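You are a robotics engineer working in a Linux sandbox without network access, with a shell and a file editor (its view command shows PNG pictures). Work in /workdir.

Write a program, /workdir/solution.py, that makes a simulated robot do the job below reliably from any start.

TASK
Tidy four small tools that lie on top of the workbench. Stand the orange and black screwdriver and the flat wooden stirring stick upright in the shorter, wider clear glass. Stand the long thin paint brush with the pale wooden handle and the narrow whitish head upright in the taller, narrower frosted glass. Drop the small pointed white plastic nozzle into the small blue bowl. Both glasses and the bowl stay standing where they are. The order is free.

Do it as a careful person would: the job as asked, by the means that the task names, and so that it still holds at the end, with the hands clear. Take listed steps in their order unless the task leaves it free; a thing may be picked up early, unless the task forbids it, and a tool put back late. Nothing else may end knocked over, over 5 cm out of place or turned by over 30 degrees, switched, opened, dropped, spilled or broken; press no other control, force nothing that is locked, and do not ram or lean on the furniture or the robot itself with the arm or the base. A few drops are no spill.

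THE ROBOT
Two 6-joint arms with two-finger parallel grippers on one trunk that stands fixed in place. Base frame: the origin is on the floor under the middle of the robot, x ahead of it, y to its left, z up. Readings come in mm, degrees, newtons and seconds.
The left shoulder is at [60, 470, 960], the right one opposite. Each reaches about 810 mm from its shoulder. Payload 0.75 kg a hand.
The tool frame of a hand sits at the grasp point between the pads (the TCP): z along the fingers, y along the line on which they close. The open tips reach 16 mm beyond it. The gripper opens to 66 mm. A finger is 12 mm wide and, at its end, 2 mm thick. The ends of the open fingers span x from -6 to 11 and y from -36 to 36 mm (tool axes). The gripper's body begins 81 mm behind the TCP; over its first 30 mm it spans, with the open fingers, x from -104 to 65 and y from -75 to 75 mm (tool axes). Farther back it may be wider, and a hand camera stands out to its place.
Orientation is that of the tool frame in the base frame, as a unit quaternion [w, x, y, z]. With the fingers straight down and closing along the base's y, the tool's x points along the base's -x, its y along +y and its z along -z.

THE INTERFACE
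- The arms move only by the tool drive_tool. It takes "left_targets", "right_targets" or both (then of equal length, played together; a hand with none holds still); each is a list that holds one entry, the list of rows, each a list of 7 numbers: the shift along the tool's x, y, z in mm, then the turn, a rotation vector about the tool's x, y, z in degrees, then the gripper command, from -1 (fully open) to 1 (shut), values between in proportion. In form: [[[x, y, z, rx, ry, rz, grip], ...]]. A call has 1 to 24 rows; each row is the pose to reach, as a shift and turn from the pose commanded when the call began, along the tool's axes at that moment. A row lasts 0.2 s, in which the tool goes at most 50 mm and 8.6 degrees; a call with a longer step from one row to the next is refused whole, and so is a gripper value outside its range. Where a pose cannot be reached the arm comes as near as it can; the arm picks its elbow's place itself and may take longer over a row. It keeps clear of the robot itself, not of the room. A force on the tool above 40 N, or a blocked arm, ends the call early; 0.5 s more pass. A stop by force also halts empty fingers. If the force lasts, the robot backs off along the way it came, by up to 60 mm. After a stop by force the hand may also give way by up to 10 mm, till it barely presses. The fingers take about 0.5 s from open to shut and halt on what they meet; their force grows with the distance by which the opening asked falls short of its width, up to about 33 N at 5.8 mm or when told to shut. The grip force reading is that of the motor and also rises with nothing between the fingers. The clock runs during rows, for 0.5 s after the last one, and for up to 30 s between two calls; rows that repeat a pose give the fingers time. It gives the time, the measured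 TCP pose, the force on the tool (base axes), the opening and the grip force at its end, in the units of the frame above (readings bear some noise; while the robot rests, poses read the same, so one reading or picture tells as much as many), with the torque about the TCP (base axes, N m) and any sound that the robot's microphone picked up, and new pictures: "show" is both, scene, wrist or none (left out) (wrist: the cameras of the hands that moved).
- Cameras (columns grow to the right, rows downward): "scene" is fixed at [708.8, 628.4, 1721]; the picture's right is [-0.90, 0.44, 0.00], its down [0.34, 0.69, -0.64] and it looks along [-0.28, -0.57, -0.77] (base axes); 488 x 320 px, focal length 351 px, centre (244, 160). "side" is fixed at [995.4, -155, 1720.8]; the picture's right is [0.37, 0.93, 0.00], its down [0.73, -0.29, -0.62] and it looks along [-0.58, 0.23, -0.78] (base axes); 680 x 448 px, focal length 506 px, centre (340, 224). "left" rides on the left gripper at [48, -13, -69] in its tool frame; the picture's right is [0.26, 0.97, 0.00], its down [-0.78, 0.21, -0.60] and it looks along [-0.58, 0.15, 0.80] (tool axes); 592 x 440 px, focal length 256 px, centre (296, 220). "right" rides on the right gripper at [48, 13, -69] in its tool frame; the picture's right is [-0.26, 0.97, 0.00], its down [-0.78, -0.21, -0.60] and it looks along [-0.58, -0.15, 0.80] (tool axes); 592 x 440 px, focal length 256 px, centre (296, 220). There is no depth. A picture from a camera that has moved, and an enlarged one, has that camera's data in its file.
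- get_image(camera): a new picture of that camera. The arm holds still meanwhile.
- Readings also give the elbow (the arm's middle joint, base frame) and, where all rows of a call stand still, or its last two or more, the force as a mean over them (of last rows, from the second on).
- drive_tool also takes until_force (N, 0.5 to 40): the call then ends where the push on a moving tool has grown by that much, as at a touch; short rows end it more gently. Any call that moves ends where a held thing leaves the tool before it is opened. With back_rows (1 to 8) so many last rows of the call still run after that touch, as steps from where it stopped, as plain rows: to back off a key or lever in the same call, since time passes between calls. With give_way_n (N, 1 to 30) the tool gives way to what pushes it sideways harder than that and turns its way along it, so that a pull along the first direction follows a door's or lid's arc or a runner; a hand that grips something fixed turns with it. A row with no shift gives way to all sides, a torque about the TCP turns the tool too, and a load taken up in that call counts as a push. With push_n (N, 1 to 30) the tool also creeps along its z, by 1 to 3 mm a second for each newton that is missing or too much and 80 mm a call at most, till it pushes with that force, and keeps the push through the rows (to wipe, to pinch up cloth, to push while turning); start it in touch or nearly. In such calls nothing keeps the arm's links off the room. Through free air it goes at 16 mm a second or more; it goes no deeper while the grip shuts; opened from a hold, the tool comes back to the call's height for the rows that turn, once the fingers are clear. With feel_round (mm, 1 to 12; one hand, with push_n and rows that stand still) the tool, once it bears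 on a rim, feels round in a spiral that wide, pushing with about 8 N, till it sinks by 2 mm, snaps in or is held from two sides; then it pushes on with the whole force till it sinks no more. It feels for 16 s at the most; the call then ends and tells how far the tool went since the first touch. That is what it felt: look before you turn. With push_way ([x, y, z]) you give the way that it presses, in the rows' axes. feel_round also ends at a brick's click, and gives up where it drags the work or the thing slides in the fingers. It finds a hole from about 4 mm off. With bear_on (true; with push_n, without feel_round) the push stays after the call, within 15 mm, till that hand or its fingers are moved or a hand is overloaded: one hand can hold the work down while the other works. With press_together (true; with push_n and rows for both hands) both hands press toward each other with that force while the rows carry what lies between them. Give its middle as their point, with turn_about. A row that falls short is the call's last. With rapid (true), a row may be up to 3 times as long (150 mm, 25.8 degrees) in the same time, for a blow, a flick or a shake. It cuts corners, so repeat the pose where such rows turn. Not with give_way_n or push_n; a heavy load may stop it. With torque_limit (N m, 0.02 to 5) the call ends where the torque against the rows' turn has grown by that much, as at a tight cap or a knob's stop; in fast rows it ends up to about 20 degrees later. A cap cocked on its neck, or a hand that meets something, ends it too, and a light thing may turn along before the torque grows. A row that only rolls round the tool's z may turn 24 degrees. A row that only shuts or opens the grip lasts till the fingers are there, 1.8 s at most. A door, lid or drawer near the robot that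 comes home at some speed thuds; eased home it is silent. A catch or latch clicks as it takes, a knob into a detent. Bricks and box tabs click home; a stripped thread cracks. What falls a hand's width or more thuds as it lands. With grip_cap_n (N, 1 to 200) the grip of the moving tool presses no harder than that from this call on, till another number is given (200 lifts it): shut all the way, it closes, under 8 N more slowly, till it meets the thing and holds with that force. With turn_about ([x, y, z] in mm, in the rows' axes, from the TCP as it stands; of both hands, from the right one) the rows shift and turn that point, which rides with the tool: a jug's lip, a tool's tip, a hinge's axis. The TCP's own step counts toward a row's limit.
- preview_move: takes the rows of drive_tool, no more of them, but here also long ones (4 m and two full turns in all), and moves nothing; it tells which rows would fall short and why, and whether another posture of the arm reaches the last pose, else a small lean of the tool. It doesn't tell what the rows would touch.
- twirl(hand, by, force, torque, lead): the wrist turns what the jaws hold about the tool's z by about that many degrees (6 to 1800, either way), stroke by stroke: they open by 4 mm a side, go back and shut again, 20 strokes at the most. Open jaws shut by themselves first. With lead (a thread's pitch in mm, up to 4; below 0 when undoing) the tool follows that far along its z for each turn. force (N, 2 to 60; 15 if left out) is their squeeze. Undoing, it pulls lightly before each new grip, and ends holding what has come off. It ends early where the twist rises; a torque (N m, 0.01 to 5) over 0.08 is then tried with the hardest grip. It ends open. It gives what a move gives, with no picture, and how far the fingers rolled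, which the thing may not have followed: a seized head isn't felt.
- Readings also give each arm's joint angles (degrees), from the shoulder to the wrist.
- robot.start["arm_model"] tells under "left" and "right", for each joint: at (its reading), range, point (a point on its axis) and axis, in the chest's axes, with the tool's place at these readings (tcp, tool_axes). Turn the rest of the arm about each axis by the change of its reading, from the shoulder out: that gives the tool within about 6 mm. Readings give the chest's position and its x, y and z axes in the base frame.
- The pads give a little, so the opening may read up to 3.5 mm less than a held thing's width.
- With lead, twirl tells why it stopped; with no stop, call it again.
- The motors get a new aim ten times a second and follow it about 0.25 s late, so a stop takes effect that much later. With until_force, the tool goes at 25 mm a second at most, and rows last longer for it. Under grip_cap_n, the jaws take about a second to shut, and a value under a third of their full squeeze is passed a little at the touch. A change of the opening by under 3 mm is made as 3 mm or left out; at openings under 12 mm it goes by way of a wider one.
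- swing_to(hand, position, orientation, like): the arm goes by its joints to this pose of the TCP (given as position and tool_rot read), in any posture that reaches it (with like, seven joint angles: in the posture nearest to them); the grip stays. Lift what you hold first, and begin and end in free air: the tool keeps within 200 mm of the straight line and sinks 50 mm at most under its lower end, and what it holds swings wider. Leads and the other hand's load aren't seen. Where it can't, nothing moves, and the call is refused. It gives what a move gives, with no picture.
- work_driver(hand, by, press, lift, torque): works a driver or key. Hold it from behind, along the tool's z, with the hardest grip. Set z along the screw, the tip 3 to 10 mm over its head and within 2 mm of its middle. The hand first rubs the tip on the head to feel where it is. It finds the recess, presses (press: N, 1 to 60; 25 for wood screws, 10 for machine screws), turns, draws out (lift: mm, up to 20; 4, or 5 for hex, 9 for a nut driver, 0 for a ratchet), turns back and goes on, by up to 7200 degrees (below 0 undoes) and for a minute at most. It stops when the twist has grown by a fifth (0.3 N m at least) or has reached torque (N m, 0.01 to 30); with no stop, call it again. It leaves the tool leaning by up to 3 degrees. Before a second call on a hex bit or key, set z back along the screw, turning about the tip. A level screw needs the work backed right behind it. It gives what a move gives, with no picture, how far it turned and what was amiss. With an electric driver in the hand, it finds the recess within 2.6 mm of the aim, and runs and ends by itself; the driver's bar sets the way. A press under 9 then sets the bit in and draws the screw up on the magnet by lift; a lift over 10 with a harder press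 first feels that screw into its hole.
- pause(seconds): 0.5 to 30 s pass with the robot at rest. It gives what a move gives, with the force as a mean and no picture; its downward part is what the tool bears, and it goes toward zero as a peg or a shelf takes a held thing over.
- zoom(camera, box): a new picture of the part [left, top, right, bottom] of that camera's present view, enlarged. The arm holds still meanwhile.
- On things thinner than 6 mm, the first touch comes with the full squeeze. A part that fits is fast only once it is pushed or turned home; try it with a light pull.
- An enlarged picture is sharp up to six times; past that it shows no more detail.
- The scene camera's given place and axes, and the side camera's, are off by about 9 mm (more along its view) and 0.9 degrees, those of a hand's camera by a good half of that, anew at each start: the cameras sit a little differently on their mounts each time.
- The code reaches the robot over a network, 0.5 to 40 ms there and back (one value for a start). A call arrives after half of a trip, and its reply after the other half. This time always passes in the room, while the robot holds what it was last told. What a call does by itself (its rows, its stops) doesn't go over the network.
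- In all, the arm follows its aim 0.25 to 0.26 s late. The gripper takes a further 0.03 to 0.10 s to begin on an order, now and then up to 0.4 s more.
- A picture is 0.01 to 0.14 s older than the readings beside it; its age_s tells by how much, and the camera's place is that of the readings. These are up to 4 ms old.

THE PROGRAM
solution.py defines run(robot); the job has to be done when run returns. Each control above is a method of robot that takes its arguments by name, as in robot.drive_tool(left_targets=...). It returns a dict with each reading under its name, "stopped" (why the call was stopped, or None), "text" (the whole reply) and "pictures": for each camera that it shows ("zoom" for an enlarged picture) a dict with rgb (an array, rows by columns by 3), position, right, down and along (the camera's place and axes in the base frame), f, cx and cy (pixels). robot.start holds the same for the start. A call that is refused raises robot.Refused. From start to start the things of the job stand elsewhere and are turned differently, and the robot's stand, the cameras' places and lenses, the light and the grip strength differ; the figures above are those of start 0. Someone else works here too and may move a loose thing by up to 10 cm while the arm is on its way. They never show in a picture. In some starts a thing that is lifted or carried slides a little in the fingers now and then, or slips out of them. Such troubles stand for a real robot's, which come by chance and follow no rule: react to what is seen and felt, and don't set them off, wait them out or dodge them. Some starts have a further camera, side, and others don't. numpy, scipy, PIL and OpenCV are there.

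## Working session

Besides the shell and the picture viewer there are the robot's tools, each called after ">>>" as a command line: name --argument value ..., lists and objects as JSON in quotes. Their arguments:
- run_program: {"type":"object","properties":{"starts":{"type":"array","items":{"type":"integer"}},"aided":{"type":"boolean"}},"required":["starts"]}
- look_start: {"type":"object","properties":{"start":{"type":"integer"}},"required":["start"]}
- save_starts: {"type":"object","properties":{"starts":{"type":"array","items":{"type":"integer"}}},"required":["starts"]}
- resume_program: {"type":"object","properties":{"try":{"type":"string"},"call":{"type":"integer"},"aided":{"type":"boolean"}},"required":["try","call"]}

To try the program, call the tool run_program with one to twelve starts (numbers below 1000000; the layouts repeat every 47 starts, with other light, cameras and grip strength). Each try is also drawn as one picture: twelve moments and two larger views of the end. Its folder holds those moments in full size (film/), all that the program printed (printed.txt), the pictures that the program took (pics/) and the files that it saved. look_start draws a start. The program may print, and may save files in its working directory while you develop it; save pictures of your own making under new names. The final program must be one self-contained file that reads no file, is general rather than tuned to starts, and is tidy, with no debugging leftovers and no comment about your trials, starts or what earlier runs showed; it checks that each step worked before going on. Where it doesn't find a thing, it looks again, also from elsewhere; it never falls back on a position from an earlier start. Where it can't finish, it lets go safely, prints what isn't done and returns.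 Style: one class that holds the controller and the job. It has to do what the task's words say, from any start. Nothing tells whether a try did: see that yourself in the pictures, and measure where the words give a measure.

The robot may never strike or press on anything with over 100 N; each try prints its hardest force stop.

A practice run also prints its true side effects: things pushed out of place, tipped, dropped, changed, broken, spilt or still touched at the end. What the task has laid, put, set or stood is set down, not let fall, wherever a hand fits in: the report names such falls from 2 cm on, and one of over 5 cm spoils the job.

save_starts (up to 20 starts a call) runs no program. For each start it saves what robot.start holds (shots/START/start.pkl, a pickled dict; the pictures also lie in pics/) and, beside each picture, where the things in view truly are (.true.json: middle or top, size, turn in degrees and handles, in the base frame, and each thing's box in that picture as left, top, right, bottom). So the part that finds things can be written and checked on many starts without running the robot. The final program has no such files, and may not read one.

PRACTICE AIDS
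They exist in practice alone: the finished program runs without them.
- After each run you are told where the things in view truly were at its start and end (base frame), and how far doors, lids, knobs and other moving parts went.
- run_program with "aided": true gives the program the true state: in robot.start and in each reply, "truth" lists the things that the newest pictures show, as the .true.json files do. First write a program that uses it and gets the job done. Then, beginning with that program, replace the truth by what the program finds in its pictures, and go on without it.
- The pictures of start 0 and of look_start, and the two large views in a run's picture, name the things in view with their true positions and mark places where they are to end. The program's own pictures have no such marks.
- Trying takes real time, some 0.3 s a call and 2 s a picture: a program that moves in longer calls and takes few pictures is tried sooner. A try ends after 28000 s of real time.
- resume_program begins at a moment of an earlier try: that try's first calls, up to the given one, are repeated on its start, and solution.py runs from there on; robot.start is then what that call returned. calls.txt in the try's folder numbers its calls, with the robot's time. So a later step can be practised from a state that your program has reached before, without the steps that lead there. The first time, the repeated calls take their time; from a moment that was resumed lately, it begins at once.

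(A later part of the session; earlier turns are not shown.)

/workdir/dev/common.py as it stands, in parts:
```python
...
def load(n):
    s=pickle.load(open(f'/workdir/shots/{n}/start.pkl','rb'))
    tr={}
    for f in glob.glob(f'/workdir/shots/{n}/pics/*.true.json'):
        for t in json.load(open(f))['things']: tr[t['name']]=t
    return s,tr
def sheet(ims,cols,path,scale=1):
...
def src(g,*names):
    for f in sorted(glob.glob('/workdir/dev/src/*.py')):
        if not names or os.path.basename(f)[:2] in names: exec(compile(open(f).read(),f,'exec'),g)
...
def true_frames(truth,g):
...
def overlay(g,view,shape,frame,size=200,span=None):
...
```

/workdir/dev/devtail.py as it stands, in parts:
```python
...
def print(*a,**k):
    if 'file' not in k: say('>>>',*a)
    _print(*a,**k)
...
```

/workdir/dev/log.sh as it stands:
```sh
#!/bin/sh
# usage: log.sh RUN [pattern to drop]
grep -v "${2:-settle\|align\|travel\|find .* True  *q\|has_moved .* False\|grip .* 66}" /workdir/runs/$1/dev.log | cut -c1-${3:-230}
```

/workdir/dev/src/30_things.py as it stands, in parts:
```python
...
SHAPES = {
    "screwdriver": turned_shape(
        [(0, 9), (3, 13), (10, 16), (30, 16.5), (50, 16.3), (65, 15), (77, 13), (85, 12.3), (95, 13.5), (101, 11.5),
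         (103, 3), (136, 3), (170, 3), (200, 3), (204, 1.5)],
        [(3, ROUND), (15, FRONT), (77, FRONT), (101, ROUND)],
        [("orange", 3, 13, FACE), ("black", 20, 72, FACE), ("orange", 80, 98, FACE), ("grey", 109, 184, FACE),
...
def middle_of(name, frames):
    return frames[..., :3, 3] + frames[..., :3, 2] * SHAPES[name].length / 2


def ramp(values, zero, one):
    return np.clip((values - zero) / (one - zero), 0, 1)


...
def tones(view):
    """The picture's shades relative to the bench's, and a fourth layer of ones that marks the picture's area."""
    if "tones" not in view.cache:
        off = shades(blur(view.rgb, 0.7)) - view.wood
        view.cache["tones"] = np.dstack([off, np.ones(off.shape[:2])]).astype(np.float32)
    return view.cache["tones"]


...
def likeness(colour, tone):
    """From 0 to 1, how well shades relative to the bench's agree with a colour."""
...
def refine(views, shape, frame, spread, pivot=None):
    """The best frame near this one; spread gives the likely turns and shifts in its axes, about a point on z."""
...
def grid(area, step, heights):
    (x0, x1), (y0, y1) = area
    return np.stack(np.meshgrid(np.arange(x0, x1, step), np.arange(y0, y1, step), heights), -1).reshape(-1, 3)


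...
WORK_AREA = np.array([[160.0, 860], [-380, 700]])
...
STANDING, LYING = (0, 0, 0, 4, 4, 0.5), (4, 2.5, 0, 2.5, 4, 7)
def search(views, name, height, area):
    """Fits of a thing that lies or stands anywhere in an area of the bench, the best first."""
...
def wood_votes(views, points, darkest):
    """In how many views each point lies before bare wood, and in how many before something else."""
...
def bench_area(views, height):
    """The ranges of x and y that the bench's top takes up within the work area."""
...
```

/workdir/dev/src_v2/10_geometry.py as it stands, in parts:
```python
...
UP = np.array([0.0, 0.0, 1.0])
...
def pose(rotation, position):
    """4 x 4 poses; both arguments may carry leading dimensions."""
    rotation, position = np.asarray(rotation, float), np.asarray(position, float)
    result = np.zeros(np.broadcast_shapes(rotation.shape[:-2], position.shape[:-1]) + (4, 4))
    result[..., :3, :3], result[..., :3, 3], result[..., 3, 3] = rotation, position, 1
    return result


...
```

```bash
cd /workdir/dev && cat > t_dbg.py <<'E'
import sys,pickle
from common import *
src(globals())
d=pickle.load(open(sys.argv[1],'rb')); views=d['views']; name=sys.argv[2]
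print(d['area'],d['height'],len(views))
TF=true_frames(list(d['truth'].values()),globals())
F=TF[name]
for flip in (0,1):
    G=F@pose(np.diag([1,-1,-1]),UP*SHAPES[name].length) if flip else F
    f=refine(views,SHAPES[name],G,LYING if name!='stick' else (1.5,.3,0,.7,4,15)); print(flip,f.quality,f.score,f.seen,middle_of(name,f.frame))
    if not flip or f.quality>best.quality: best=f
sheet([overlay(globals(),v,SHAPES[name],best.frame,300,span=None) for v in views[:8]]+[cv2.resize(v.rgb,(300,300)) for v in views[:8]],8,'a.png')
for f in search(views,name,d['height'],d['area']): print('search',f.quality,f.score,middle_of(name,f.frame))
E
OMP_NUM_THREADS=1 python t_dbg.py ../runs/015_start68/k002_find.pkl nozzle
```

```text
[[ 396.  856.]
 [-144.  696.]] 880.5281153353155 7
0 0.7736268112380804 39.44134280085564 6.222798587754369 [ 407.2 -167.4  888.1]
1 0.4786605434906734 23.86304944753647 6.081725638359785 [ 406.8 -171.7  886.2]
search 0.4301894477929911 26.07627835869789 [710.  286.8 889. ]
search 0.43257365269444864 23.583593249320984 [724.9 310.  886.6]
search 0.3856387944751944 17.735463749384508 [422.7 258.6 889.5]
search 0.34727115258256985 22.563827961683273 [776.9 306.5 887. ]
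```

View /workdir/dev/a.png

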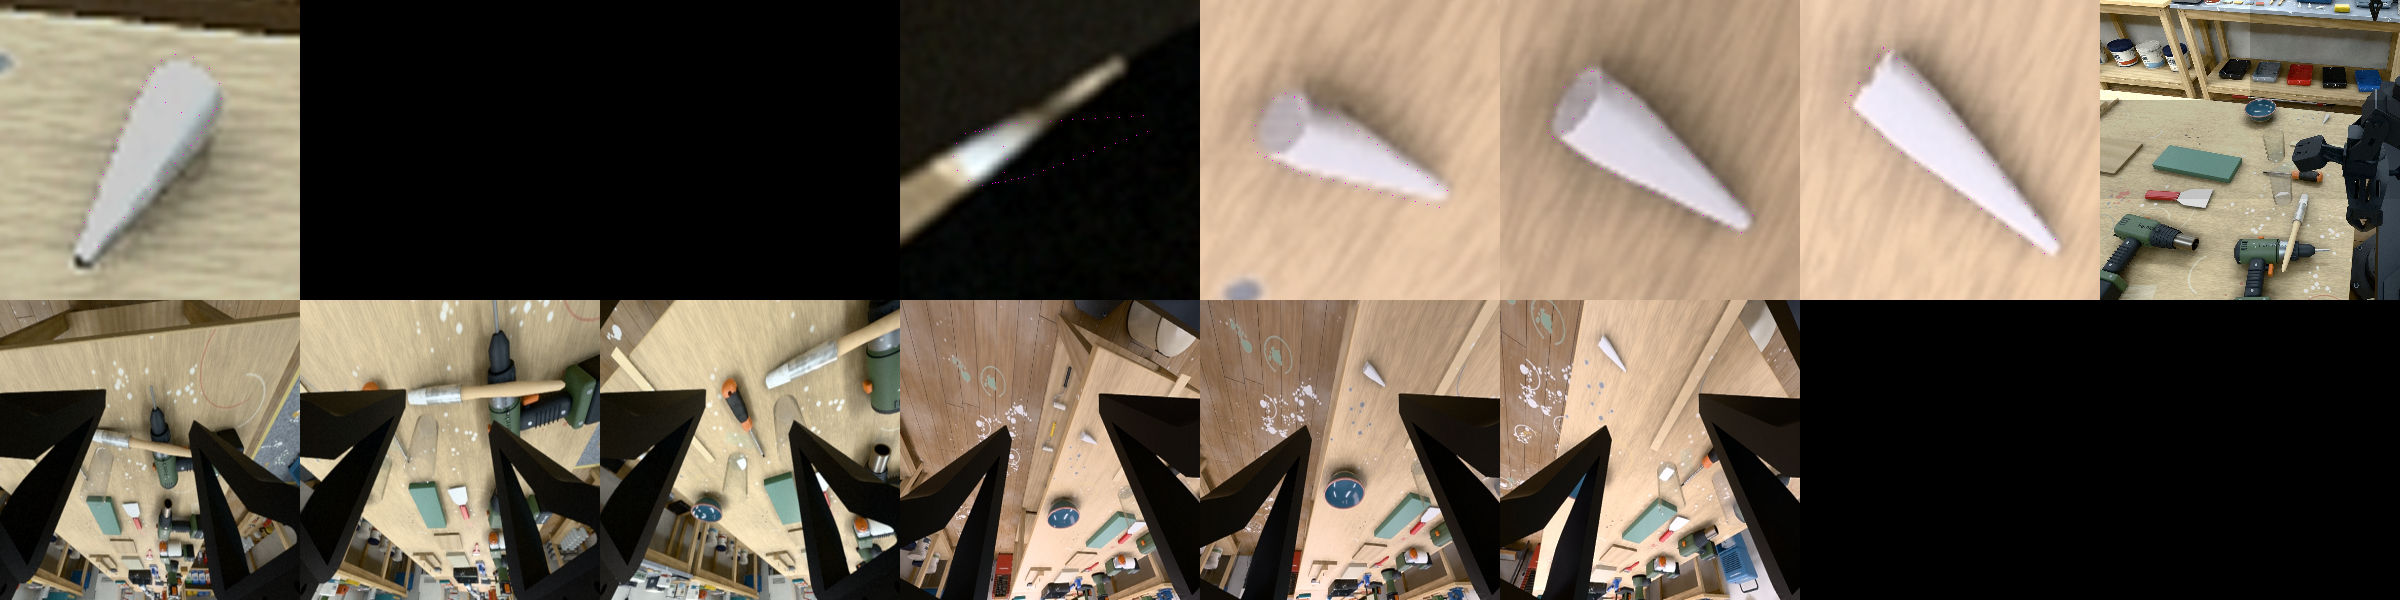

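```bash
cd /workdir/dev && cat t_bench.py; cat > t_bench2.py <<'E'
import sys,pickle
from common import *
src(globals())
ims=[]
for f in sorted(glob.glob('../runs/01[2-9]_start*/k000_survey.pkl')):
    d=pickle.load(open(f,'rb')); views,height=d['views'],d['height']
    xs, ys = (np.arange(low, high, 4) for low, high in WORK_AREA)
    bare, covered = wood_votes(views, grid(WORK_AREA, 4, [height]).reshape(len(ys), len(xs), 3), -0.45)
    share = bare / (bare + covered + 0.01)
    A=bench_area(views,height); print(f.split('/')[2],A[:,0],end='; ')
    im=np.dstack([share*255]*3).astype(np.uint8)
    im[:,int((A[0,0]-160)/4)]=(255,0,0); im[int((A[1,0]+380)/4)]=(255,0,0)
    cv2.putText(im,f.split('/')[2][4:],(2,265),0,.5,(0,255,0),1)
    ims.append(im)
sheet(ims,11,'a.png')
E
OMP_NUM_THREADS=1 python t_bench2.py
```

```text
from common import *
src(globals())
ims=[]
for n in range(1,13):
    R=reg(n); views=R['fixed']+R['hand']; h=R['H']
    if n%2: views=[v for v in views if v.name!='side']
    cells=grid(((100,1000),(-500,700)),4,[h]).reshape(300,225,3)
    bare=np.zeros(cells.shape[:2]); seen=bare.copy()
    for v in views:
        px,d=project(v,cells); tone=lookup(tones(v),px); shown=unhidden('wood' if v.name in HANDS else 'black',tone)*(d>20)
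        bare+=shown*likeness('wood',tone)*ramp(tone[...,0],-0.45,-0.25); seen+=shown
    ims.append((255*bare/(seen+.01)).astype(np.uint8).T); 
sheet(ims,4,'a.png',1.2)
012_start1 [ 248. -232.]; 012_start21 [ 252. -196.]; 012_start4 [ 296. -284.]; 012_start5 [ 204. -228.]; 013_start0 [ 300. -280.]; 013_start10 [ 308. -184.]; 013_start11 [ 300. -280.]; 013_start12 [ 300. -232.]; 013_start2 [ 300. -232.]; 013_start3 [ 300. -284.]; 013_start6 [ 300. -232.]; 013_start7 [ 252. -228.]; 013_start8 [ 304. -280.]; 013_start9 [ 252. -180.]; 014_start13 [ 296. -228.]; 014_start14 [ 296. -240.]; 014_start15 [ 304. -280.]; 014_start16 [ 252. -232.]; 014_start17 [ 300. -284.]; 014_start18 [ 252. -184.]; 014_start51 [ 300. -280.]; 014_start56 [ 248. -180.]; 015_start103 [ 252. -180.]; 015_start19 [ 252. -232.]; 015_start20 [ 252. -228.]; 015_start22 [ 300. -276.]; 015_start23 [ 256. -232.]; 015_start25 [ 252. -184.]; 015_start61 [ 300. -232.]; 015_start62 [ 304. -280.]; 015_start63 [ 252. -232.]; 015_start68 [ 396. -144.]; 
```

View /workdir/dev/a.png

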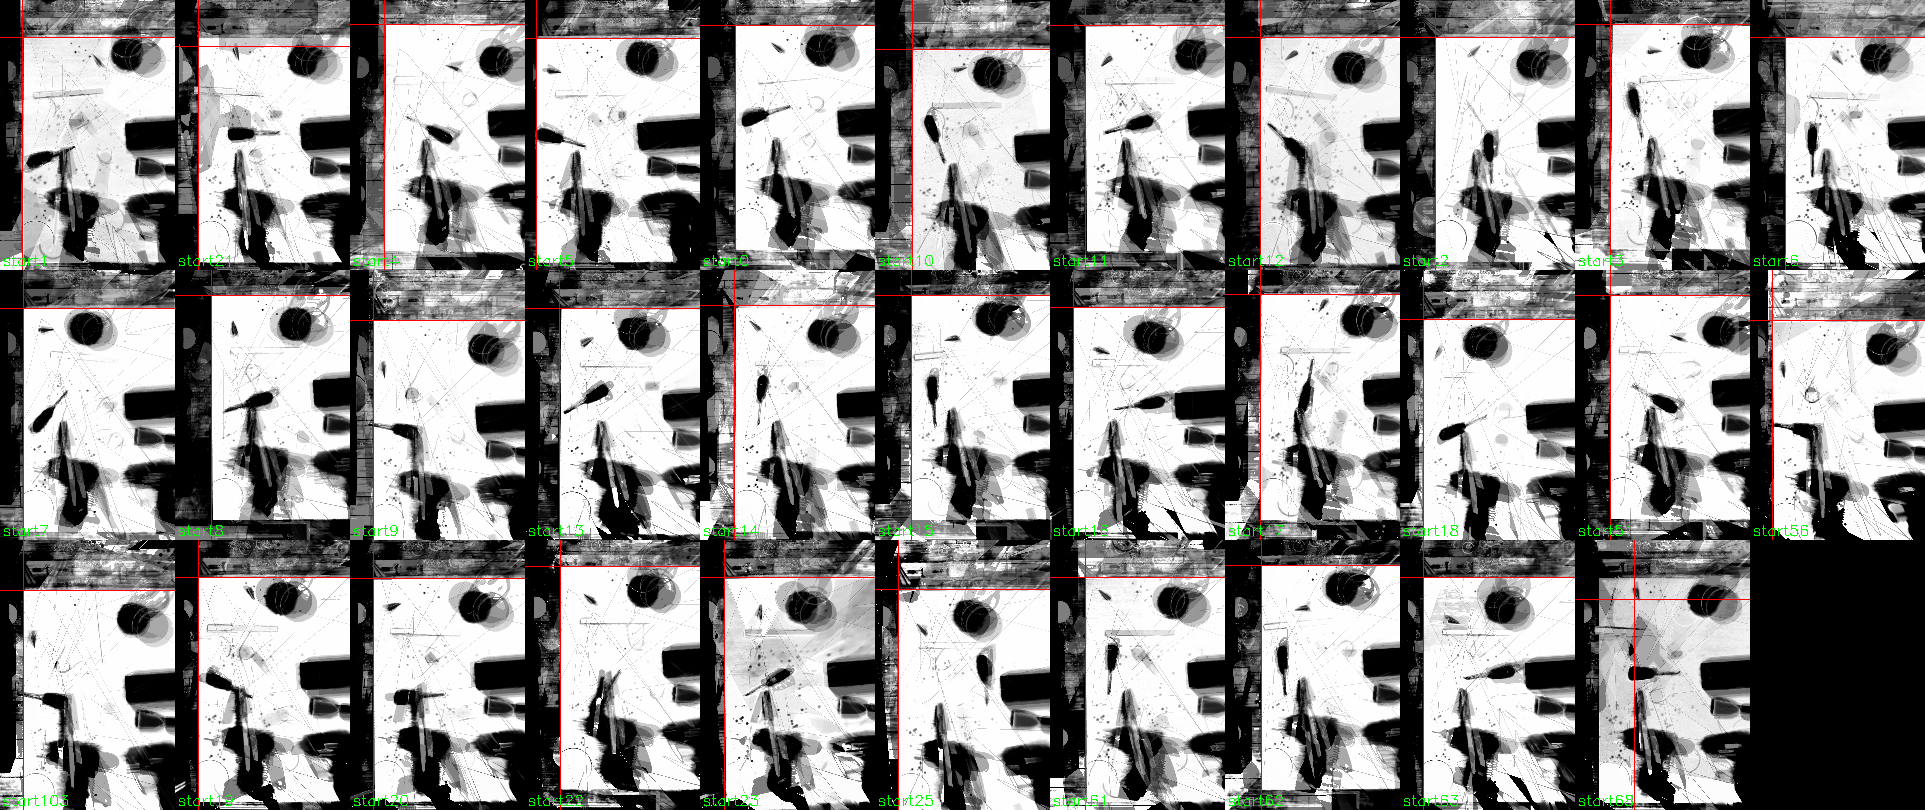

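```bash
cd /workdir/dev && cat > t_wood.py <<'E'
import sys,pickle
from common import *
src(globals())
np.set_printoptions(precision=2)
ims=[]
for n in ('015_start68','015_start23'):
    d=pickle.load(open(f'../runs/{n}/k000_survey.pkl','rb')); views,height=d['views'],d['height']
    for v in views:
        print(n,v.name,v.wood)
        t=tones(v); l=likeness('wood',t)*ramp(t[...,0],-.45,-.27)
        ims.append(np.vstack([cv2.resize(v.rgb,(280,208)),cv2.resize(np.dstack([l*255]*3).astype(np.uint8),(280,208))]))
sheet(ims,7,'a.png')
E
OMP_NUM_THREADS=1 python t_wood.py
```

```text
015_start68 scene [5.2  0.4  0.16]
015_start68 left [5.26 0.22 0.07]
015_start68 left [5.32 0.22 0.08]
015_start68 left [5.35 0.23 0.08]
015_start68 right [5.37 0.21 0.14]
015_start68 right [5.3  0.22 0.14]
015_start68 right [5.35 0.23 0.14]
015_start23 scene [5.2  0.4  0.16]
015_start23 left [5.37 0.36 0.09]
015_start23 left [5.35 0.36 0.09]
015_start23 left [5.32 0.39 0.11]
015_start23 right [5.4  0.31 0.13]
015_start23 right [5.4  0.33 0.12]
015_start23 right [5.3  0.36 0.15]
```

View /workdir/dev/a.png

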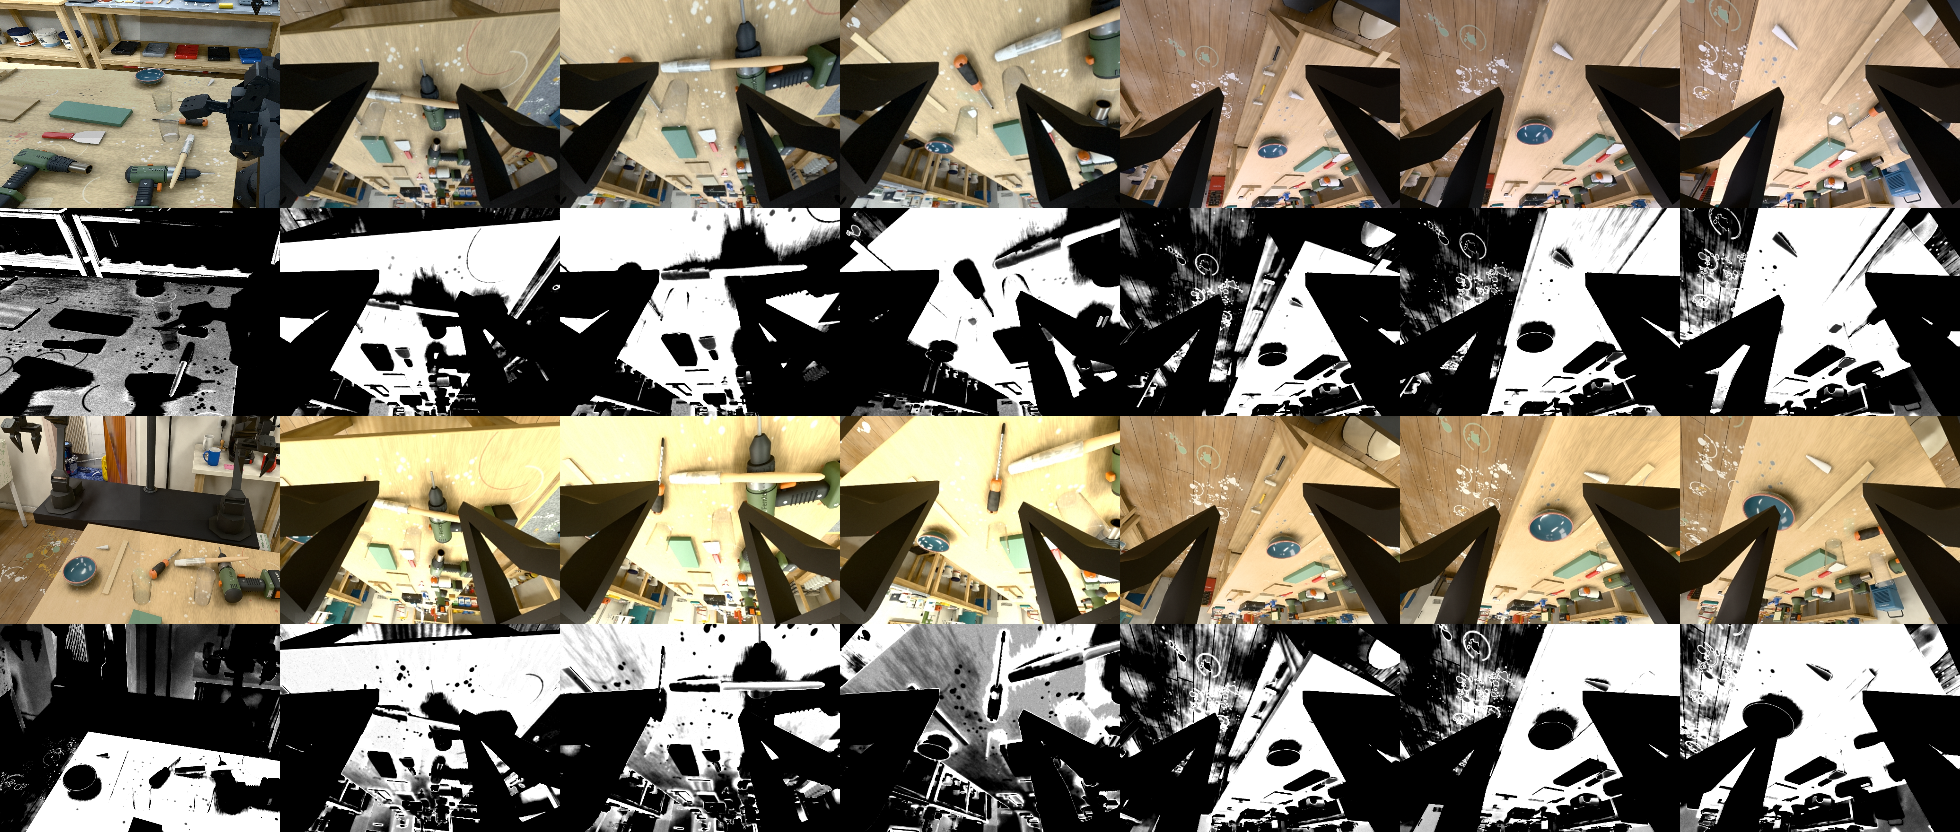

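```bash
cd /workdir && for n in 22 23 20; do echo == $n; grep "find .* False\|looking\|survey\|>>>\|find \(screw\|clear\)" runs/015_start$n/dev.log | cut -c1-190 | head -42; done
```

```text
== 22
[22 t20 c5] survey 7 881.1635511307667 ['scene'] [array([-0.3,  4.6, -2.9]), array([-3.6, -3.3,  1.9])]
[22 t20 c15] find clear glass True   q0.70/s3.9 q0.34/s2.2 q0.27/s3.2 q0.32/s2.3 q0.36/s4.1 err [-0.  2.  1.] tilt 0 true [603.0, 22.0, 929.0] tilt 0 z [880.0, 978.0]
[22 t20 c21] find screwdriver False  1 q0.42/s4.2 q0.35/s3.9 q0.32/s3.9 q0.23/s3.0   true [480.0, 224.0, 895.0] tilt 22 z [874.0, 916.0]
[22 t20 c25] >>> looking again for screwdriver
[26 t52 c29] find screwdriver False  2 q0.33/s5.6 q0.33/s5.4 q0.44/s5.8 q0.29/s4.3   true [480.0, 224.0, 895.0] tilt 22 z [874.0, 916.0]
[26 t52 c29] >>> looking again for screwdriver
[30 t61 c33] find screwdriver False  3 q0.33/s7.2 q0.43/s7.5 q0.34/s7.2 q0.34/s7.3   true [480.0, 224.0, 895.0] tilt 22 z [874.0, 916.0]
[30 t61 c33] >>> looking again for screwdriver
[34 t68 c37] find screwdriver False  4 q0.34/s8.6 q0.34/s8.6 q0.42/s8.7 q0.32/s5.7   true [480.0, 224.0, 895.0] tilt 22 z [874.0, 916.0]
[34 t68 c37] >>> looking again for screwdriver
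[38 t77 c42] find screwdriver False  5 q0.42/s8.9 q0.32/s5.7 q0.30/s8.9 q0.30/s8.9   true [480.0, 224.0, 895.0] tilt 22 z [874.0, 916.0]
[38 t77 c42] >>> looking again for screwdriver
[42 t85 c48] find screwdriver False  6 q0.32/s5.7 q0.43/s9.3 q0.26/s6.5 q0.29/s9.1   true [480.0, 224.0, 895.0] tilt 22 z [874.0, 916.0]
[42 t85 c48] >>> looking again for screwdriver
[46 t94 c53] find screwdriver False  7 q0.30/s7.2 q0.33/s6.2 q0.29/s10.5 q0.42/s10.5   true [480.0, 224.0, 895.0] tilt 22 z [874.0, 916.0]
[97 t156 c59] find clear glass True   q0.70/s2.2 err [-0.  2.  1.] tilt 0 true [603.0, 22.0, 929.0] tilt 0 z [880.0, 978.0]
[97 t156 c60] find screwdriver False  14 q0.23/s2.5 q0.29/s1.6 q0.25/s2.5 q0.38/s2.4   true [480.0, 224.0, 895.0] tilt 22 z [874.0, 916.0]
[97 t156 c61] >>> looking again for screwdriver
[101 t164 c63] find screwdriver False  16 q0.41/s4.0 q0.27/s4.1 q0.28/s4.1 q0.31/s2.8   true [480.0, 224.0, 895.0] tilt 22 z [874.0, 916.0]
[101 t164 c63] >>> looking again for screwdriver
[105 t169 c66] find screwdriver False  17 q0.31/s5.8 q0.40/s5.7 q0.30/s5.8 q0.32/s3.9   true [480.0, 224.0, 895.0] tilt 22 z [874.0, 916.0]
[105 t169 c66] >>> looking again for screwdriver
[109 t176 c69] find screwdriver False  18 q0.39/s6.8 q0.30/s7.1 q0.31/s7.1 q0.39/s6.8   true [480.0, 224.0, 895.0] tilt 22 z [874.0, 916.0]
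[109 t176 c69] >>> looking again for screwdriver
[113 t184 c73] find screwdriver False  19 q0.39/s6.9 q0.29/s7.3 q0.39/s6.9 q0.29/s7.3   true [480.0, 224.0, 895.0] tilt 22 z [874.0, 916.0]
[113 t184 c73] >>> looking again for screwdriver
[117 t191 c77] find screwdriver False  20 q0.38/s7.8 q0.27/s8.2 q0.38/s7.8 q0.31/s5.2   true [480.0, 224.0, 895.0] tilt 22 z [874.0, 916.0]
[117 t191 c77] >>> looking again for screwdriver
[121 t199 c83] find screwdriver False  21 q0.38/s9.0 q0.28/s9.6 q0.33/s6.1 q0.32/s5.9   true [480.0, 224.0, 895.0] tilt 22 z [874.0, 916.0]
[232 t343 c113] find clear glass True   q0.69/s2.2 err [-0.  2.  1.] tilt 0 true [603.0, 22.0, 929.0] tilt 0 z [880.0, 978.0]
[232 t343 c115] find screwdriver True   q0.69/s2.4 q0.68/s2.5 q0.33/s2.1 q0.36/s2.0 err [ 2.  1. -3.] tilt 93 true [480.0, 224.0, 895.0] tilt 22 z [874.0, 916.0]
[297 t428 c129] find clear glass True   q0.65/s2.2 err [-0.  2.  1.] tilt 0 true [603.0, 22.0, 929.0] tilt 0 z [880.0, 978.0]
[297 t428 c132] find screwdriver True done 42 q0.64/s2.7 err [4. 3. 2.] tilt 1 true [603.0, 22.0, 993.0] tilt 93 z [891.0, 1096.0]
[373 t508 c141] find clear glass True   q0.68/s2.2 err [-0.  2.  1.] tilt 0 true [603.0, 22.0, 929.0] tilt 0 z [880.0, 978.0]
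[373 t508 c145] find screwdriver True done 52 q0.24/s2.6 q0.31/s2.5 q0.37/s2.6 q0.33/s2.7 q0.32/s2.6 q0.35/s2.6 err [1. 6. 0.] tilt 4 true [603.0, 22.0, 993.0] tilt 93 z [891.0, 1096.0]
[375 t518 c145] >>> the nozzle is in the bowl
[375 t518 c145] >>> the screwdriver is in the clear glass
[375 t518 c145] >>> the stick is in the clear glass
[375 t518 c145] >>> the brush is in the frosted glass
== 23
[20 t20 c6] survey 7 880.6413659439569 ['scene'] [array([-5.7,  0.8, -1.9]), array([-6.5, -1.1,  4.3])]
[20 t20 c15] find clear glass False  1 q0.29/s4.0 q0.31/s1.7 q0.31/s1.7 q0.21/s3.4   true [594.0, 125.0, 929.0] tilt 0 z [880.0, 978.0]
[20 t20 c22] find screwdriver True   q0.60/s3.5 q0.60/s3.5 q0.29/s2.9 q0.60/s3.5 err [ 8.  2. -3.] tilt 93 true [418.0, 191.0, 895.0] tilt 0 z [880.0, 911.0]
[20 t20 c26] >>> looking again for clear glass
[24 t53 c32] find clear glass False  2 q0.29/s5.2 q0.29/s2.5 q0.21/s4.9 q0.25/s2.1   true [594.0, 125.0, 929.0] tilt 0 z [880.0, 978.0]
[24 t53 c32] >>> looking again for clear glass
[28 t62 c38] find clear glass False  3 q0.34/s6.5 q0.29/s3.4 q0.24/s6.2 q0.24/s2.9   true [594.0, 125.0, 929.0] tilt 0 z [880.0, 978.0]
[28 t62 c38] >>> looking again for clear glass
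[32 t71 c44] find clear glass False  4 q0.37/s7.8 q0.30/s3.7 q0.22/s7.0 q0.22/s3.3   true [594.0, 125.0, 929.0] tilt 0 z [880.0, 978.0]
[32 t71 c44] >>> looking again for clear glass
[36 t82 c52] find clear glass False  5 q0.39/s8.3 q0.30/s4.0 q0.21/s7.5 q0.22/s3.3   true [594.0, 125.0, 929.0] tilt 0 z [880.0, 978.0]
[36 t82 c52] >>> looking again for clear glass
[40 t93 c59] find clear glass False  6 q0.41/s9.5 q0.30/s4.4 q0.23/s7.8 q0.23/s3.6   true [594.0, 125.0, 929.0] tilt 0 z [880.0, 978.0]
[40 t93 c59] >>> looking again for clear glass
[44 t105 c69] find clear glass True   q0.43/s10.8 q0.30/s4.7 q0.24/s8.4 q0.24/s3.8 q0.25/s11.5 err [ 7. -0.  1.] tilt 0 true [594.0, 125.0, 929.0] tilt 0 z [880.0, 978.0]
[95 t176 c77] find clear glass True   q0.46/s2.0 err [ 7. -0.  1.] tilt 0 true [594.0, 125.0, 929.0] tilt 0 z [880.0, 978.0]
[95 t176 c77] find screwdriver True   q0.63/s2.5 err [ 7.  2. -5.] tilt 93 true [418.0, 191.0, 895.0] tilt 0 z [880.0, 911.0]
[156 t250 c90] find clear glass True   q0.52/s2.0 err [ 8. -0.  1.] tilt 0 true [594.0, 125.0, 929.0] tilt 0 z [880.0, 978.0]
[156 t250 c90] find screwdriver True done 24 q0.69/s2.8 err [11. -0.  2.] tilt 0 true [599.0, 127.0, 993.0] tilt 93 z [891.0, 1096.0]
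[173 t276 c93] >>> the left hand was stopped: stopped in row 7 (left hand): the held thing left the tool; the commanded pose is now the measured one
[185 t293 c94] find clear glass True   q0.51/s2.0 err [ 8. -0.  1.] tilt 0 true [594.0, 125.0, 929.0] tilt 0 z [880.0, 978.0]
[185 t293 c95] find screwdriver True done 28 q0.65/s2.8 err [10. -1.  1.] tilt 0 true [599.0, 127.0, 993.0] tilt 93 z [891.0, 1096.0]
[199 t315 c99] >>> the stick has been moved
[210 t330 c100] find clear glass True   q0.52/s2.0 err [ 8. -0.  1.] tilt 0 true [594.0, 125.0, 929.0] tilt 0 z [880.0, 978.0]
[210 t330 c101] find screwdriver True done 32 q0.68/s2.7 err [10. -1.  2.] tilt 0 true [599.0, 127.0, 993.0] tilt 93 z [891.0, 1096.0]
[281 t413 c121] find clear glass True   q0.54/s2.0 err [ 7. -1.  1.] tilt 0 true [594.0, 125.0, 929.0] tilt 0 z [880.0, 978.0]
[281 t413 c122] find screwdriver True done 43 q0.52/s2.8 err [11. -1.  2.] tilt 1 true [599.0, 127.0, 993.0] tilt 93 z [891.0, 1096.0]
[281 t413 c128] find stick False  44 q0.47/s2.4 q0.49/s2.4 q0.29/s2.2 q0.32/s2.2 q0.30/s2.0 q0.31/s2.3   true [538.0, -33.0, 882.0] tilt 0 z [880.0, 885.0]
[281 t413 c128] >>> looking again for stick
[305 t456 c133] >>> the left hand was stopped: stopped in row 9 (left hand): the held thing left the tool; the commanded pose is now the measured one
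[317 t473 c135] find clear glass True   q0.53/s1.9 err [ 7. -1.  1.] tilt 0 true [594.0, 125.0, 929.0] tilt 0 z [880.0, 978.0]
[317 t473 c135] find screwdriver True done 49 q0.50/s2.8 err [10. -1.  2.] tilt 0 true [599.0, 127.0, 993.0] tilt 93 z [891.0, 1096.0]
[409 t564 c156] find clear glass True   q0.59/s1.9 err [ 7. -1.  1.] tilt 0 true [594.0, 125.0, 929.0] tilt 0 z [880.0, 978.0]
[409 t564 c158] find screwdriver True done 62 q0.54/s2.7 err [ 9. -1.  1.] tilt 1 true [599.0, 127.0, 993.0] tilt 93 z [891.0, 1096.0]
[411 t574 c158] >>> the nozzle is in the bowl
[411 t574 c158] >>> the screwdriver is in the clear glass
[411 t574 c158] >>> the stick is in the clear glass
[411 t574 c158] >>> the brush is in the frosted glass
== 20
[20 t20 c6] survey 7 881.0137862673529 ['scene'] [array([-2.6,  4.6, -0.4]), array([-3.8,  5.8,  0.9])]
[20 t20 c16] find clear glass True   q0.64/s2.7 q0.31/s2.9 q0.25/s1.9 q0.22/s2.2 q0.26/s2.8 err [1. 2. 1.] tilt 0 true [486.0, 79.0, 929.0] tilt 0 z [880.0, 978.0]
[20 t20 c23] find screwdriver False  1 q0.44/s3.6 q0.37/s1.8 q0.34/s2.0 q0.41/s1.6   true [435.0, 241.0, 895.0] tilt 0 z [880.0, 911.0]
[20 t20 c27] >>> looking again for screwdriver
[24 t55 c31] find screwdriver True   q0.47/s5.4 q0.47/s5.4 q0.39/s2.0 q0.30/s2.5 err [ 1. -0. -3.] tilt 94 true [435.0, 241.0, 895.0] tilt 0 z [880.0, 911.0]
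[73 t125 c36] find clear glass True   q0.63/s2.1 err [-0.  1.  1.] tilt 0 true [486.0, 79.0, 929.0] tilt 0 z [880.0, 978.0]
[73 t125 c37] find screwdriver True   q0.52/s2.3 err [ 3. -1. -3.] tilt 94 true [435.0, 241.0, 895.0] tilt 0 z [880.0, 911.0]
[135 t199 c52] find clear glass True   q0.66/s2.1 err [1. 1. 1.] tilt 0 true [486.0, 79.0, 929.0] tilt 0 z [880.0, 978.0]
[135 t199 c53] find screwdriver True   q0.65/s2.0 err [ 3. -0. -2.] tilt 94 true [435.0, 241.0, 895.0] tilt 0 z [880.0, 911.0]
[216 t289 c68] find clear glass True   q0.70/s2.1 err [-1.  1.  0.] tilt 0 true [486.0, 79.0, 929.0] tilt 0 z [880.0, 978.0]
[216 t289 c68] find screwdriver True done 29 q0.65/s2.6 err [3. 2. 3.] tilt 0 true [488.0, 81.0, 993.0] tilt 93 z [891.0, 1096.0]
[294 t372 c78] find clear glass True   q0.70/s2.1 err [-0.  1.  0.] tilt 0 true [486.0, 79.0, 929.0] tilt 0 z [880.0, 978.0]
[294 t372 c78] find screwdriver True done 40 q0.68/s2.7 err [3. 1. 2.] tilt 0 true [488.0, 81.0, 993.0] tilt 93 z [891.0, 1096.0]
[296 t381 c79] >>> the nozzle is in the bowl
[296 t381 c79] >>> the screwdriver is in the clear glass
[296 t381 c79] >>> the stick is in the clear glass
[296 t381 c79] >>> the brush is in the frosted glass
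```

```bash
cd /workdir && dev/log.sh 015_start25 "settle\|travel\|find .* True  *q\|has_moved .* False\|grip .* 66\|align .* True" 200 | head -70
```

```text
[22 t20 c7] survey 7 880.3100662743611 ['scene'] [array([ 0. ,  2.9, -1. ]), array([-8.3,  1.3,  2.1])]
[22 t20 c27] plan nozzle ('right', np.float64(2.0), 'at', array([10.3,  0. , 13.7]), 'z', [-0.97, -0.0, -0.26], 'x', [-0.3, 0.0, 1.0], False)
[22 t20 c27] PICK nozzle
[32 t57 c28]   grip right 40 -> 40.0 0.0 tcp [347.9 -27.  929.4]
[36 t62 c28]   grip right 0 -> 15.3 11.6 tcp [356.8 -20.2 897.5]
[39 t65 c29]   load True 4 ic q 0.61 d [-5.  0.  3.] [-0.  0.  0.] foot [-190.   62.   84.] err [ 0. -1. -6.] w15.1
[39 t65 c29] PUT
[50 t73 c30]   load True 5 ice q 0.37 d [-0.  0.  0.] [-0. -0.  0.] foot [ 13.  20. 116.] err [ 2. -0. -5.] w15.0
[55 t75 c31]   load True 6 ice q 0.37 d [ 0. -0. -0.] [ 0. -0.  0.] foot [11. 16. 64.] err [ 1. -0. -5.] w15.0
[59 t81 c31]   grip right 40 -> 40.0 0.1 tcp [533.9 -81.  929.5]
[73 t97 c33] find nozzle True done 7 q0.62/s2.9 err [3. 4. 9.] tilt 108 true [526.0, -92.0, 892.0] tilt 1 z [884.0, 900.0]
[75 t103 c33] plan screwdriver ('left', np.float64(2.9), 'at', array([ 10.9,  -1.9, 122.9]), 'z', [-0.97, 0.17, -0.17], 'x', [0.2, -0.0, -1.0], False)
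[75 t103 c33] PICK screwdriver
[84 t113 c35]   has_moved screwdriver True 11 q-0.31/s1.6 [4.4 1.  0.8] 2
[84 t113 c35] >>> the screwdriver has been moved
[85 t115 c35]   grip left 80.9 -> 65.9 0.0 tcp [586.7 202.1 933. ]
[97 t127 c38] find nozzle True done 12 q0.64/s2.8 err [5. 4. 6.] tilt 108 true [526.0, -92.0, 892.0] tilt 1 z [884.0, 900.0]
[99 t135 c39] plan screwdriver ('left', np.float64(9.6), 'at', array([ 12.6,  -4.6, 130.6]), 'z', [-0.93, 0.34, 0.17], 'x', [-0.2, 0.1, -1.0], False)
[99 t135 c39] plan stick ('left', np.float64(1.5), 'at', array([ 14.8,   0. , 228.5]), 'z', [-0.87, -0.0, -0.5], 'x', [-0.5, 0.0, 0.9], False)
[99 t135 c40] plan brush ('left', np.float64(0.7), 'at', array([  0.,   0., 136.]), 'z', [-0.94, -0.0, -0.34], 'x', [-0.3, 0.0, 0.9], False)
[99 t135 c40] PICK brush
[107 t145 c42]   grip left 44 -> 44.0 0.0 tcp [411.2 405.5 954.7]
[109 t148 c42]   grip left 0 -> 15.8 29.1 tcp [411.6 403.1 920.4]
[112 t151 c42]   load True 15 ec q 0.59 d [-0.  2. -1.] [ 0. -1.  0.] foot [-86. -22.  93.] err [ 3.  0. -2.] w15.8
[112 t151 c42] PUT
[126 t164 c44]   load True 16 eci q 0.56 d [-1.  1.  1.] [ 1.  1. -0.] foot [ -5.  -1. 157.] err [2. 0. 1.] w15.8
[133 t166 c45]   load True 17 eci q 0.57 d [-1. -0. -1.] [-1.  1. -0.] foot [ -3.   6. 151.] err [ 2. -2.  1.] w15.8
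[140 t169 c46]   load True 18 eci q 0.53 d [0. 0. 0.] [ 0. -0. -0.] foot [-3. -0. 91.] err [ 2. -1.  1.] w15.8
[145 t172 c47]   load True 19 eci q 0.50 d [0. 1. 1.] [ 1. -0.  0.] foot [ 0. -1. 27.] err [ 1. -0.  2.] w15.8
[147 t176 c47]   grip left 44 -> 43.8 0.1 tcp [ 498.2  308.5 1025.7]
[162 t195 c51] find brush True done 20 q0.32/s1.7 q0.31/s1.6 q0.39/s1.5 q0.34/s1.8 q0.37/s1.6 q0.32/s1.5 err [2. 1. 1.] tilt 9 true [482.0, 312.0, 1028.0] tilt 9 z [884.0, 1171.0]
[162 t195 c52] find nozzle True done 21 q0.64/s3.3 err [6. 5. 6.] tilt 108 true [526.0, -92.0, 892.0] tilt 1 z [884.0, 900.0]
[164 t205 c56] plan screwdriver ('left', np.float64(43.1), 'at', array([ 12.2,  -4.4, 116.3]), 'z', [-0.88, 0.32, 0.34], 'x', [-0.3, 0.1, -0.9], False)
[164 t205 c56] plan stick ('left', np.float64(1.5), 'at', array([ 14.8,   0. , 228.5]), 'z', [-0.87, -0.0, -0.5], 'x', [-0.5, 0.0, 0.9], False)
[164 t205 c56] PICK stick
[174 t220 c57]   grip left 48 -> 47.7 0.1 tcp [367.2  41.3 928.2]
[178 t224 c57]   grip left 0 -> 22.8 28.7 tcp [384.4  38.7 898. ]
[181 t227 c59]   load True 24 ec q 0.47 0.51 d [-2.  3.  0.] [1. 0. 2.] foot [140. -65.  67.] err [ 2.  0. -1.] w22.8
[181 t227 c59] PUT
[194 t243 c61]   load True 25 eci q 0.58 d [ 1. -1. -0.] [-0. -0. -2.] foot [-17. -26. 135.] err [ 2.  0. -2.] w22.8
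[201 t246 c62]   load True 26 eci q 0.59 d [ 0. -0. -1.] [-0. -0. -2.] foot [-20.  -4. 136.] err [ 2. -0. -3.] w22.8
[209 t249 c63]   load True 27 eci q 0.62 d [2. 0. 1.] [ 0. -0.  2.] foot [-15.  -2.  83.] err [ 1.  0. -2.] w22.8
[214 t252 c64]   load True 28 eci q 0.63 d [-0.  0. -0.] [-0. -0. -1.] foot [-7. -1. 30.] err [ 1. -0. -2.] w22.8
[217 t256 c64]   grip left 48 -> 47.7 0.0 tcp [ 375.9  109.3 1120.1]
[232 t276 c68] find brush True done 29 q0.36/s1.6 q0.39/s1.5 q0.41/s1.5 q0.33/s1.8 q0.34/s1.6 q0.38/s1.5 err [2. 0. 0.] tilt 9 true [482.0, 312.0, 1028.0] tilt 9 z [884.0, 1171.0]
[232 t276 c69] find stick True done 30 q0.05/s1.4 q0.51/s1.2 q0.49/s1.4 q0.55/s1.2 q0.30/s1.3 err [-6. -1. 10.] tilt 31 true [377.0, 108.0, 1014.0] tilt 121 z [892.0, 1135.0]
[232 t276 c69] find nozzle True done 31 q0.64/s3.4 err [6. 5. 5.] tilt 109 true [526.0, -92.0, 892.0] tilt 1 z [884.0, 900.0]
[234 t286 c71] plan screwdriver ('left', np.float64(43.4), 'at', array([ 12.3,  -4.5, 116.2]), 'z', [-0.88, 0.32, 0.34], 'x', [-0.3, 0.1, -0.9], False)
[234 t286 c71] PICK screwdriver
[243 t299 c73]   grip left 28 -> 27.9 0.0 tcp [628.  247.1 933.4]
[245 t302 c73]   grip left 0 -> 5.0 28.9 tcp [639.9 255.1 900. ]
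[248 t305 c73]   load True 34 ec q 0.70 d [ 6. -1.  1.] [-1. -2. -0.] foot [180.   5.  94.] err [ 1. -1. -4.] w5.0
[248 t305 c73] PUT
[248 t305 c73] >>> the left hand finds no way to put the screwdriver away
[252 t319 c76]   grip left 28 -> 27.4 0.1 tcp [357.2 255.2 902.8]
[265 t333 c80] find brush True done 35 q0.36/s1.7 q0.28/s1.9 q0.41/s1.9 q0.29/s1.7 q0.28/s1.9 q0.35/s1.8 err [2. 0. 2.] tilt 9 true [482.0, 312.0, 1028.0] tilt 9 z [884.0, 1171.0]
[265 t333 c81] find stick True done 36 q0.62/s1.2 err [-6. -0. 10.] tilt 31 true [377.0, 108.0, 1014.0] tilt 121 z [892.0, 1135.0]
[265 t333 c81] find nozzle True done 37 q0.67/s3.3 err [6. 5. 5.] tilt 109 true [526.0, -92.0, 892.0] tilt 1 z [884.0, 900.0]
[267 t343 c84] plan screwdriver ('left', np.float64(2.6), 'at', array([  8. ,   0. , 131.6]), 'z', [-0.98, 0.0, 0.17], 'x', [-0.2, -0.0, -1.0], False)
[267 t343 c84] PICK screwdriver
[275 t354 c85]   grip left 28 -> 28.0 0.2 tcp [371.1 241.7 932.5]
[278 t358 c85]   grip left 0 -> 5.2 29.2 tcp [377.1 241.3 897.4]
[281 t360 c86]   load True 40 ec q 0.55 d [ 1. -0. -0.] [ 0. -1.  0.] foot [-153.  226.  104.] err [ 2.  1. -5.] w5.2
[281 t360 c86] PUT
[290 t376 c87]   align left False err [-1.2 -1.5  4.6] [-0.2 -2.1 -0.1]
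[295 t376 c88]   load True 41 ci q 0.57 d [ 5.  5. -6.] [-0. -2.  0.] foot [  8.   6. 133.] err [ 2. -6.  5.] w5.2
[297 t378 c88]   align left False err [-1.2 -1.5  4.6] [-0.2 -2.1 -0.1]
[302 t378 c88]   load True 42 ci q 0.68 d [ 2. -2. -5.] [-1. -1.  0.] foot [ 17.   8. 133.] err [ 2. -4.  1.] w5.2
[303 t379 c88]   align left False err [-1.2 -1.5  4.6] [-0.2 -2.1 -0.1]
[308 t379 c89]   load True 43 ci q 0.65 d [ 1. -0. -1.] [ 0. -0. -0.] foot [ 15.   6. 135.] err [ 3. -4. -0.] w5.2
```

```bash
cd /workdir/dev && OMP_NUM_THREADS=1 python t_dbg.py ../runs/015_start22/k001_find.pkl screwdriver && cp a.png b.png && OMP_NUM_THREADS=1 python t_dbg.py ../runs/015_start20/k001_find.pkl screwdriver && cp a.png c.png && OMP_NUM_THREADS=1 python t_dbg.py ../runs/015_start23/k001_find.pkl "clear glass" && python -c "
import cv2,numpy as np
cv2.imwrite('a.png',np.vstack([cv2.imread(n)[:300,:2100] for n in ('b.png','c.png','a.png')]))"; cd ..; dev/log.sh 015_start25 "settle\|travel\|find .* True  *q\|has_moved .* False\|grip .* 66\|align .* True" 200 | tail -n +71
```

```text
[[ 300.  856.]
 [-276.  696.]] 881.1635511307667 7
0 0.42316322975892223 44.25975012779236 4.208025758465131 [481.2 226.3 891.9]
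1 0.03599459352692044 3.3986853137612343 3.7842544031639895 [472.7 230.8 888.7]
search 0.4232830284421838 44.271737799048424 [481.2 226.3 892. ]
search 0.34553076267999944 33.907468969002366 [465.7 219.7 893.4]
search 0.3232461632411225 31.55035169934854 [464.  213.3 893.7]
search 0.2338475131270537 17.754074539989233 [438.5 288.6 895.8]
[[ 252.  856.]
 [-228.  696.]] 881.0137862673529 7
0 0.43609637869322293 39.593114205345046 3.632909403725838 [436.8 240.7 892.1]
1 0.024183955427055974 2.18144454061985 3.6084225128094354 [434.3 241.8 892.4]
search 0.4382465635745855 39.6489769393811 [437.1 240.5 892.3]
search 0.407041810582559 16.877409138716757 [837.  511.8 892.6]
search 0.3650757637944914 17.282722413539886 [888.  485.4 892.3]
search 0.3405683429077373 17.981214676052332 [810.3 498.5 891.5]
[[ 256.  856.]
 [-232.  696.]] 880.6413659439569 7
0 0.3039125641063589 19.21083154529333 3.8007316030561924 [599.8 124.6 927.7]
1 0.14769088555445503 9.34202116727829 3.8033673372119665 [596.  122.3 934.1]
search 0.29410422125344915 19.446268759667873 [606.9 126.7 929.7]
search 0.30835355501274714 9.273303627967834 [690.7 426.8 929.7]
search 0.3104898334106013 8.9473732188344 [740.9 417.7 929.7]
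search 0.2139481381356919 12.264201045036316 [566.7 336.6 929.6]
[310 t383 c89]   align left False err [-1.2 -1.5  4.6] [-0.2 -2.1 -0.1]
[314 t383 c89]   load True 44 ci q 0.60 d [ 2. -0. -2.] [ 0.  0. -0.] foot [10.  5. 82.] err [ 3. -3. -2.] w5.2
[316 t386 c89]   align left False err [-1.2 -1.5  4.6] [-0.2 -2.1 -0.1]
[319 t386 c91]   load True 45 ci q 0.44 0.47 d [3. 0. 1.] [ 1. -1. -0.] foot [ 8.  4. 33.] err [ 5. -1. -1.] w5.2
[321 t390 c91]   grip left 28 -> 28.1 0.0 tcp [ 437.2  123.8 1039. ]
[336 t411 c95] find brush True done 46 q0.38/s1.7 q0.31/s1.9 q0.44/s1.9 q0.37/s1.9 q0.27/s1.9 q0.44/s1.9 err [ 2. -0.  2.] tilt 9 true [482.0, 312.0, 1028.0] tilt 9 z [884.0, 1171.0]
[336 t411 c95] find screwdriver True done 47 q0.58/s2.0 err [ 1. -8.  2.] tilt 8 true [444.0, 122.0, 993.0] tilt 91 z [889.0, 1097.0]
[336 t411 c96] find stick True done 48 q-0.01/s1.1 q0.54/s1.2 q0.65/s1.2 q0.67/s1.2 q0.61/s1.2 err [ 0. -3. -5.] tilt 13 true [386.0, 102.0, 1029.0] tilt 103 z [892.0, 1166.0]
[336 t411 c97] find nozzle True done 49 q0.67/s3.1 err [6. 5. 5.] tilt 108 true [526.0, -92.0, 892.0] tilt 1 z [884.0, 900.0]
[338 t421 c97] >>> the nozzle is in the bowl
[338 t421 c97] >>> the screwdriver is in the clear glass
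[338 t421 c97] >>> the stick is in the clear glass
[338 t421 c97] >>> the brush is in the frosted glass
[338 t421 c97] END
```

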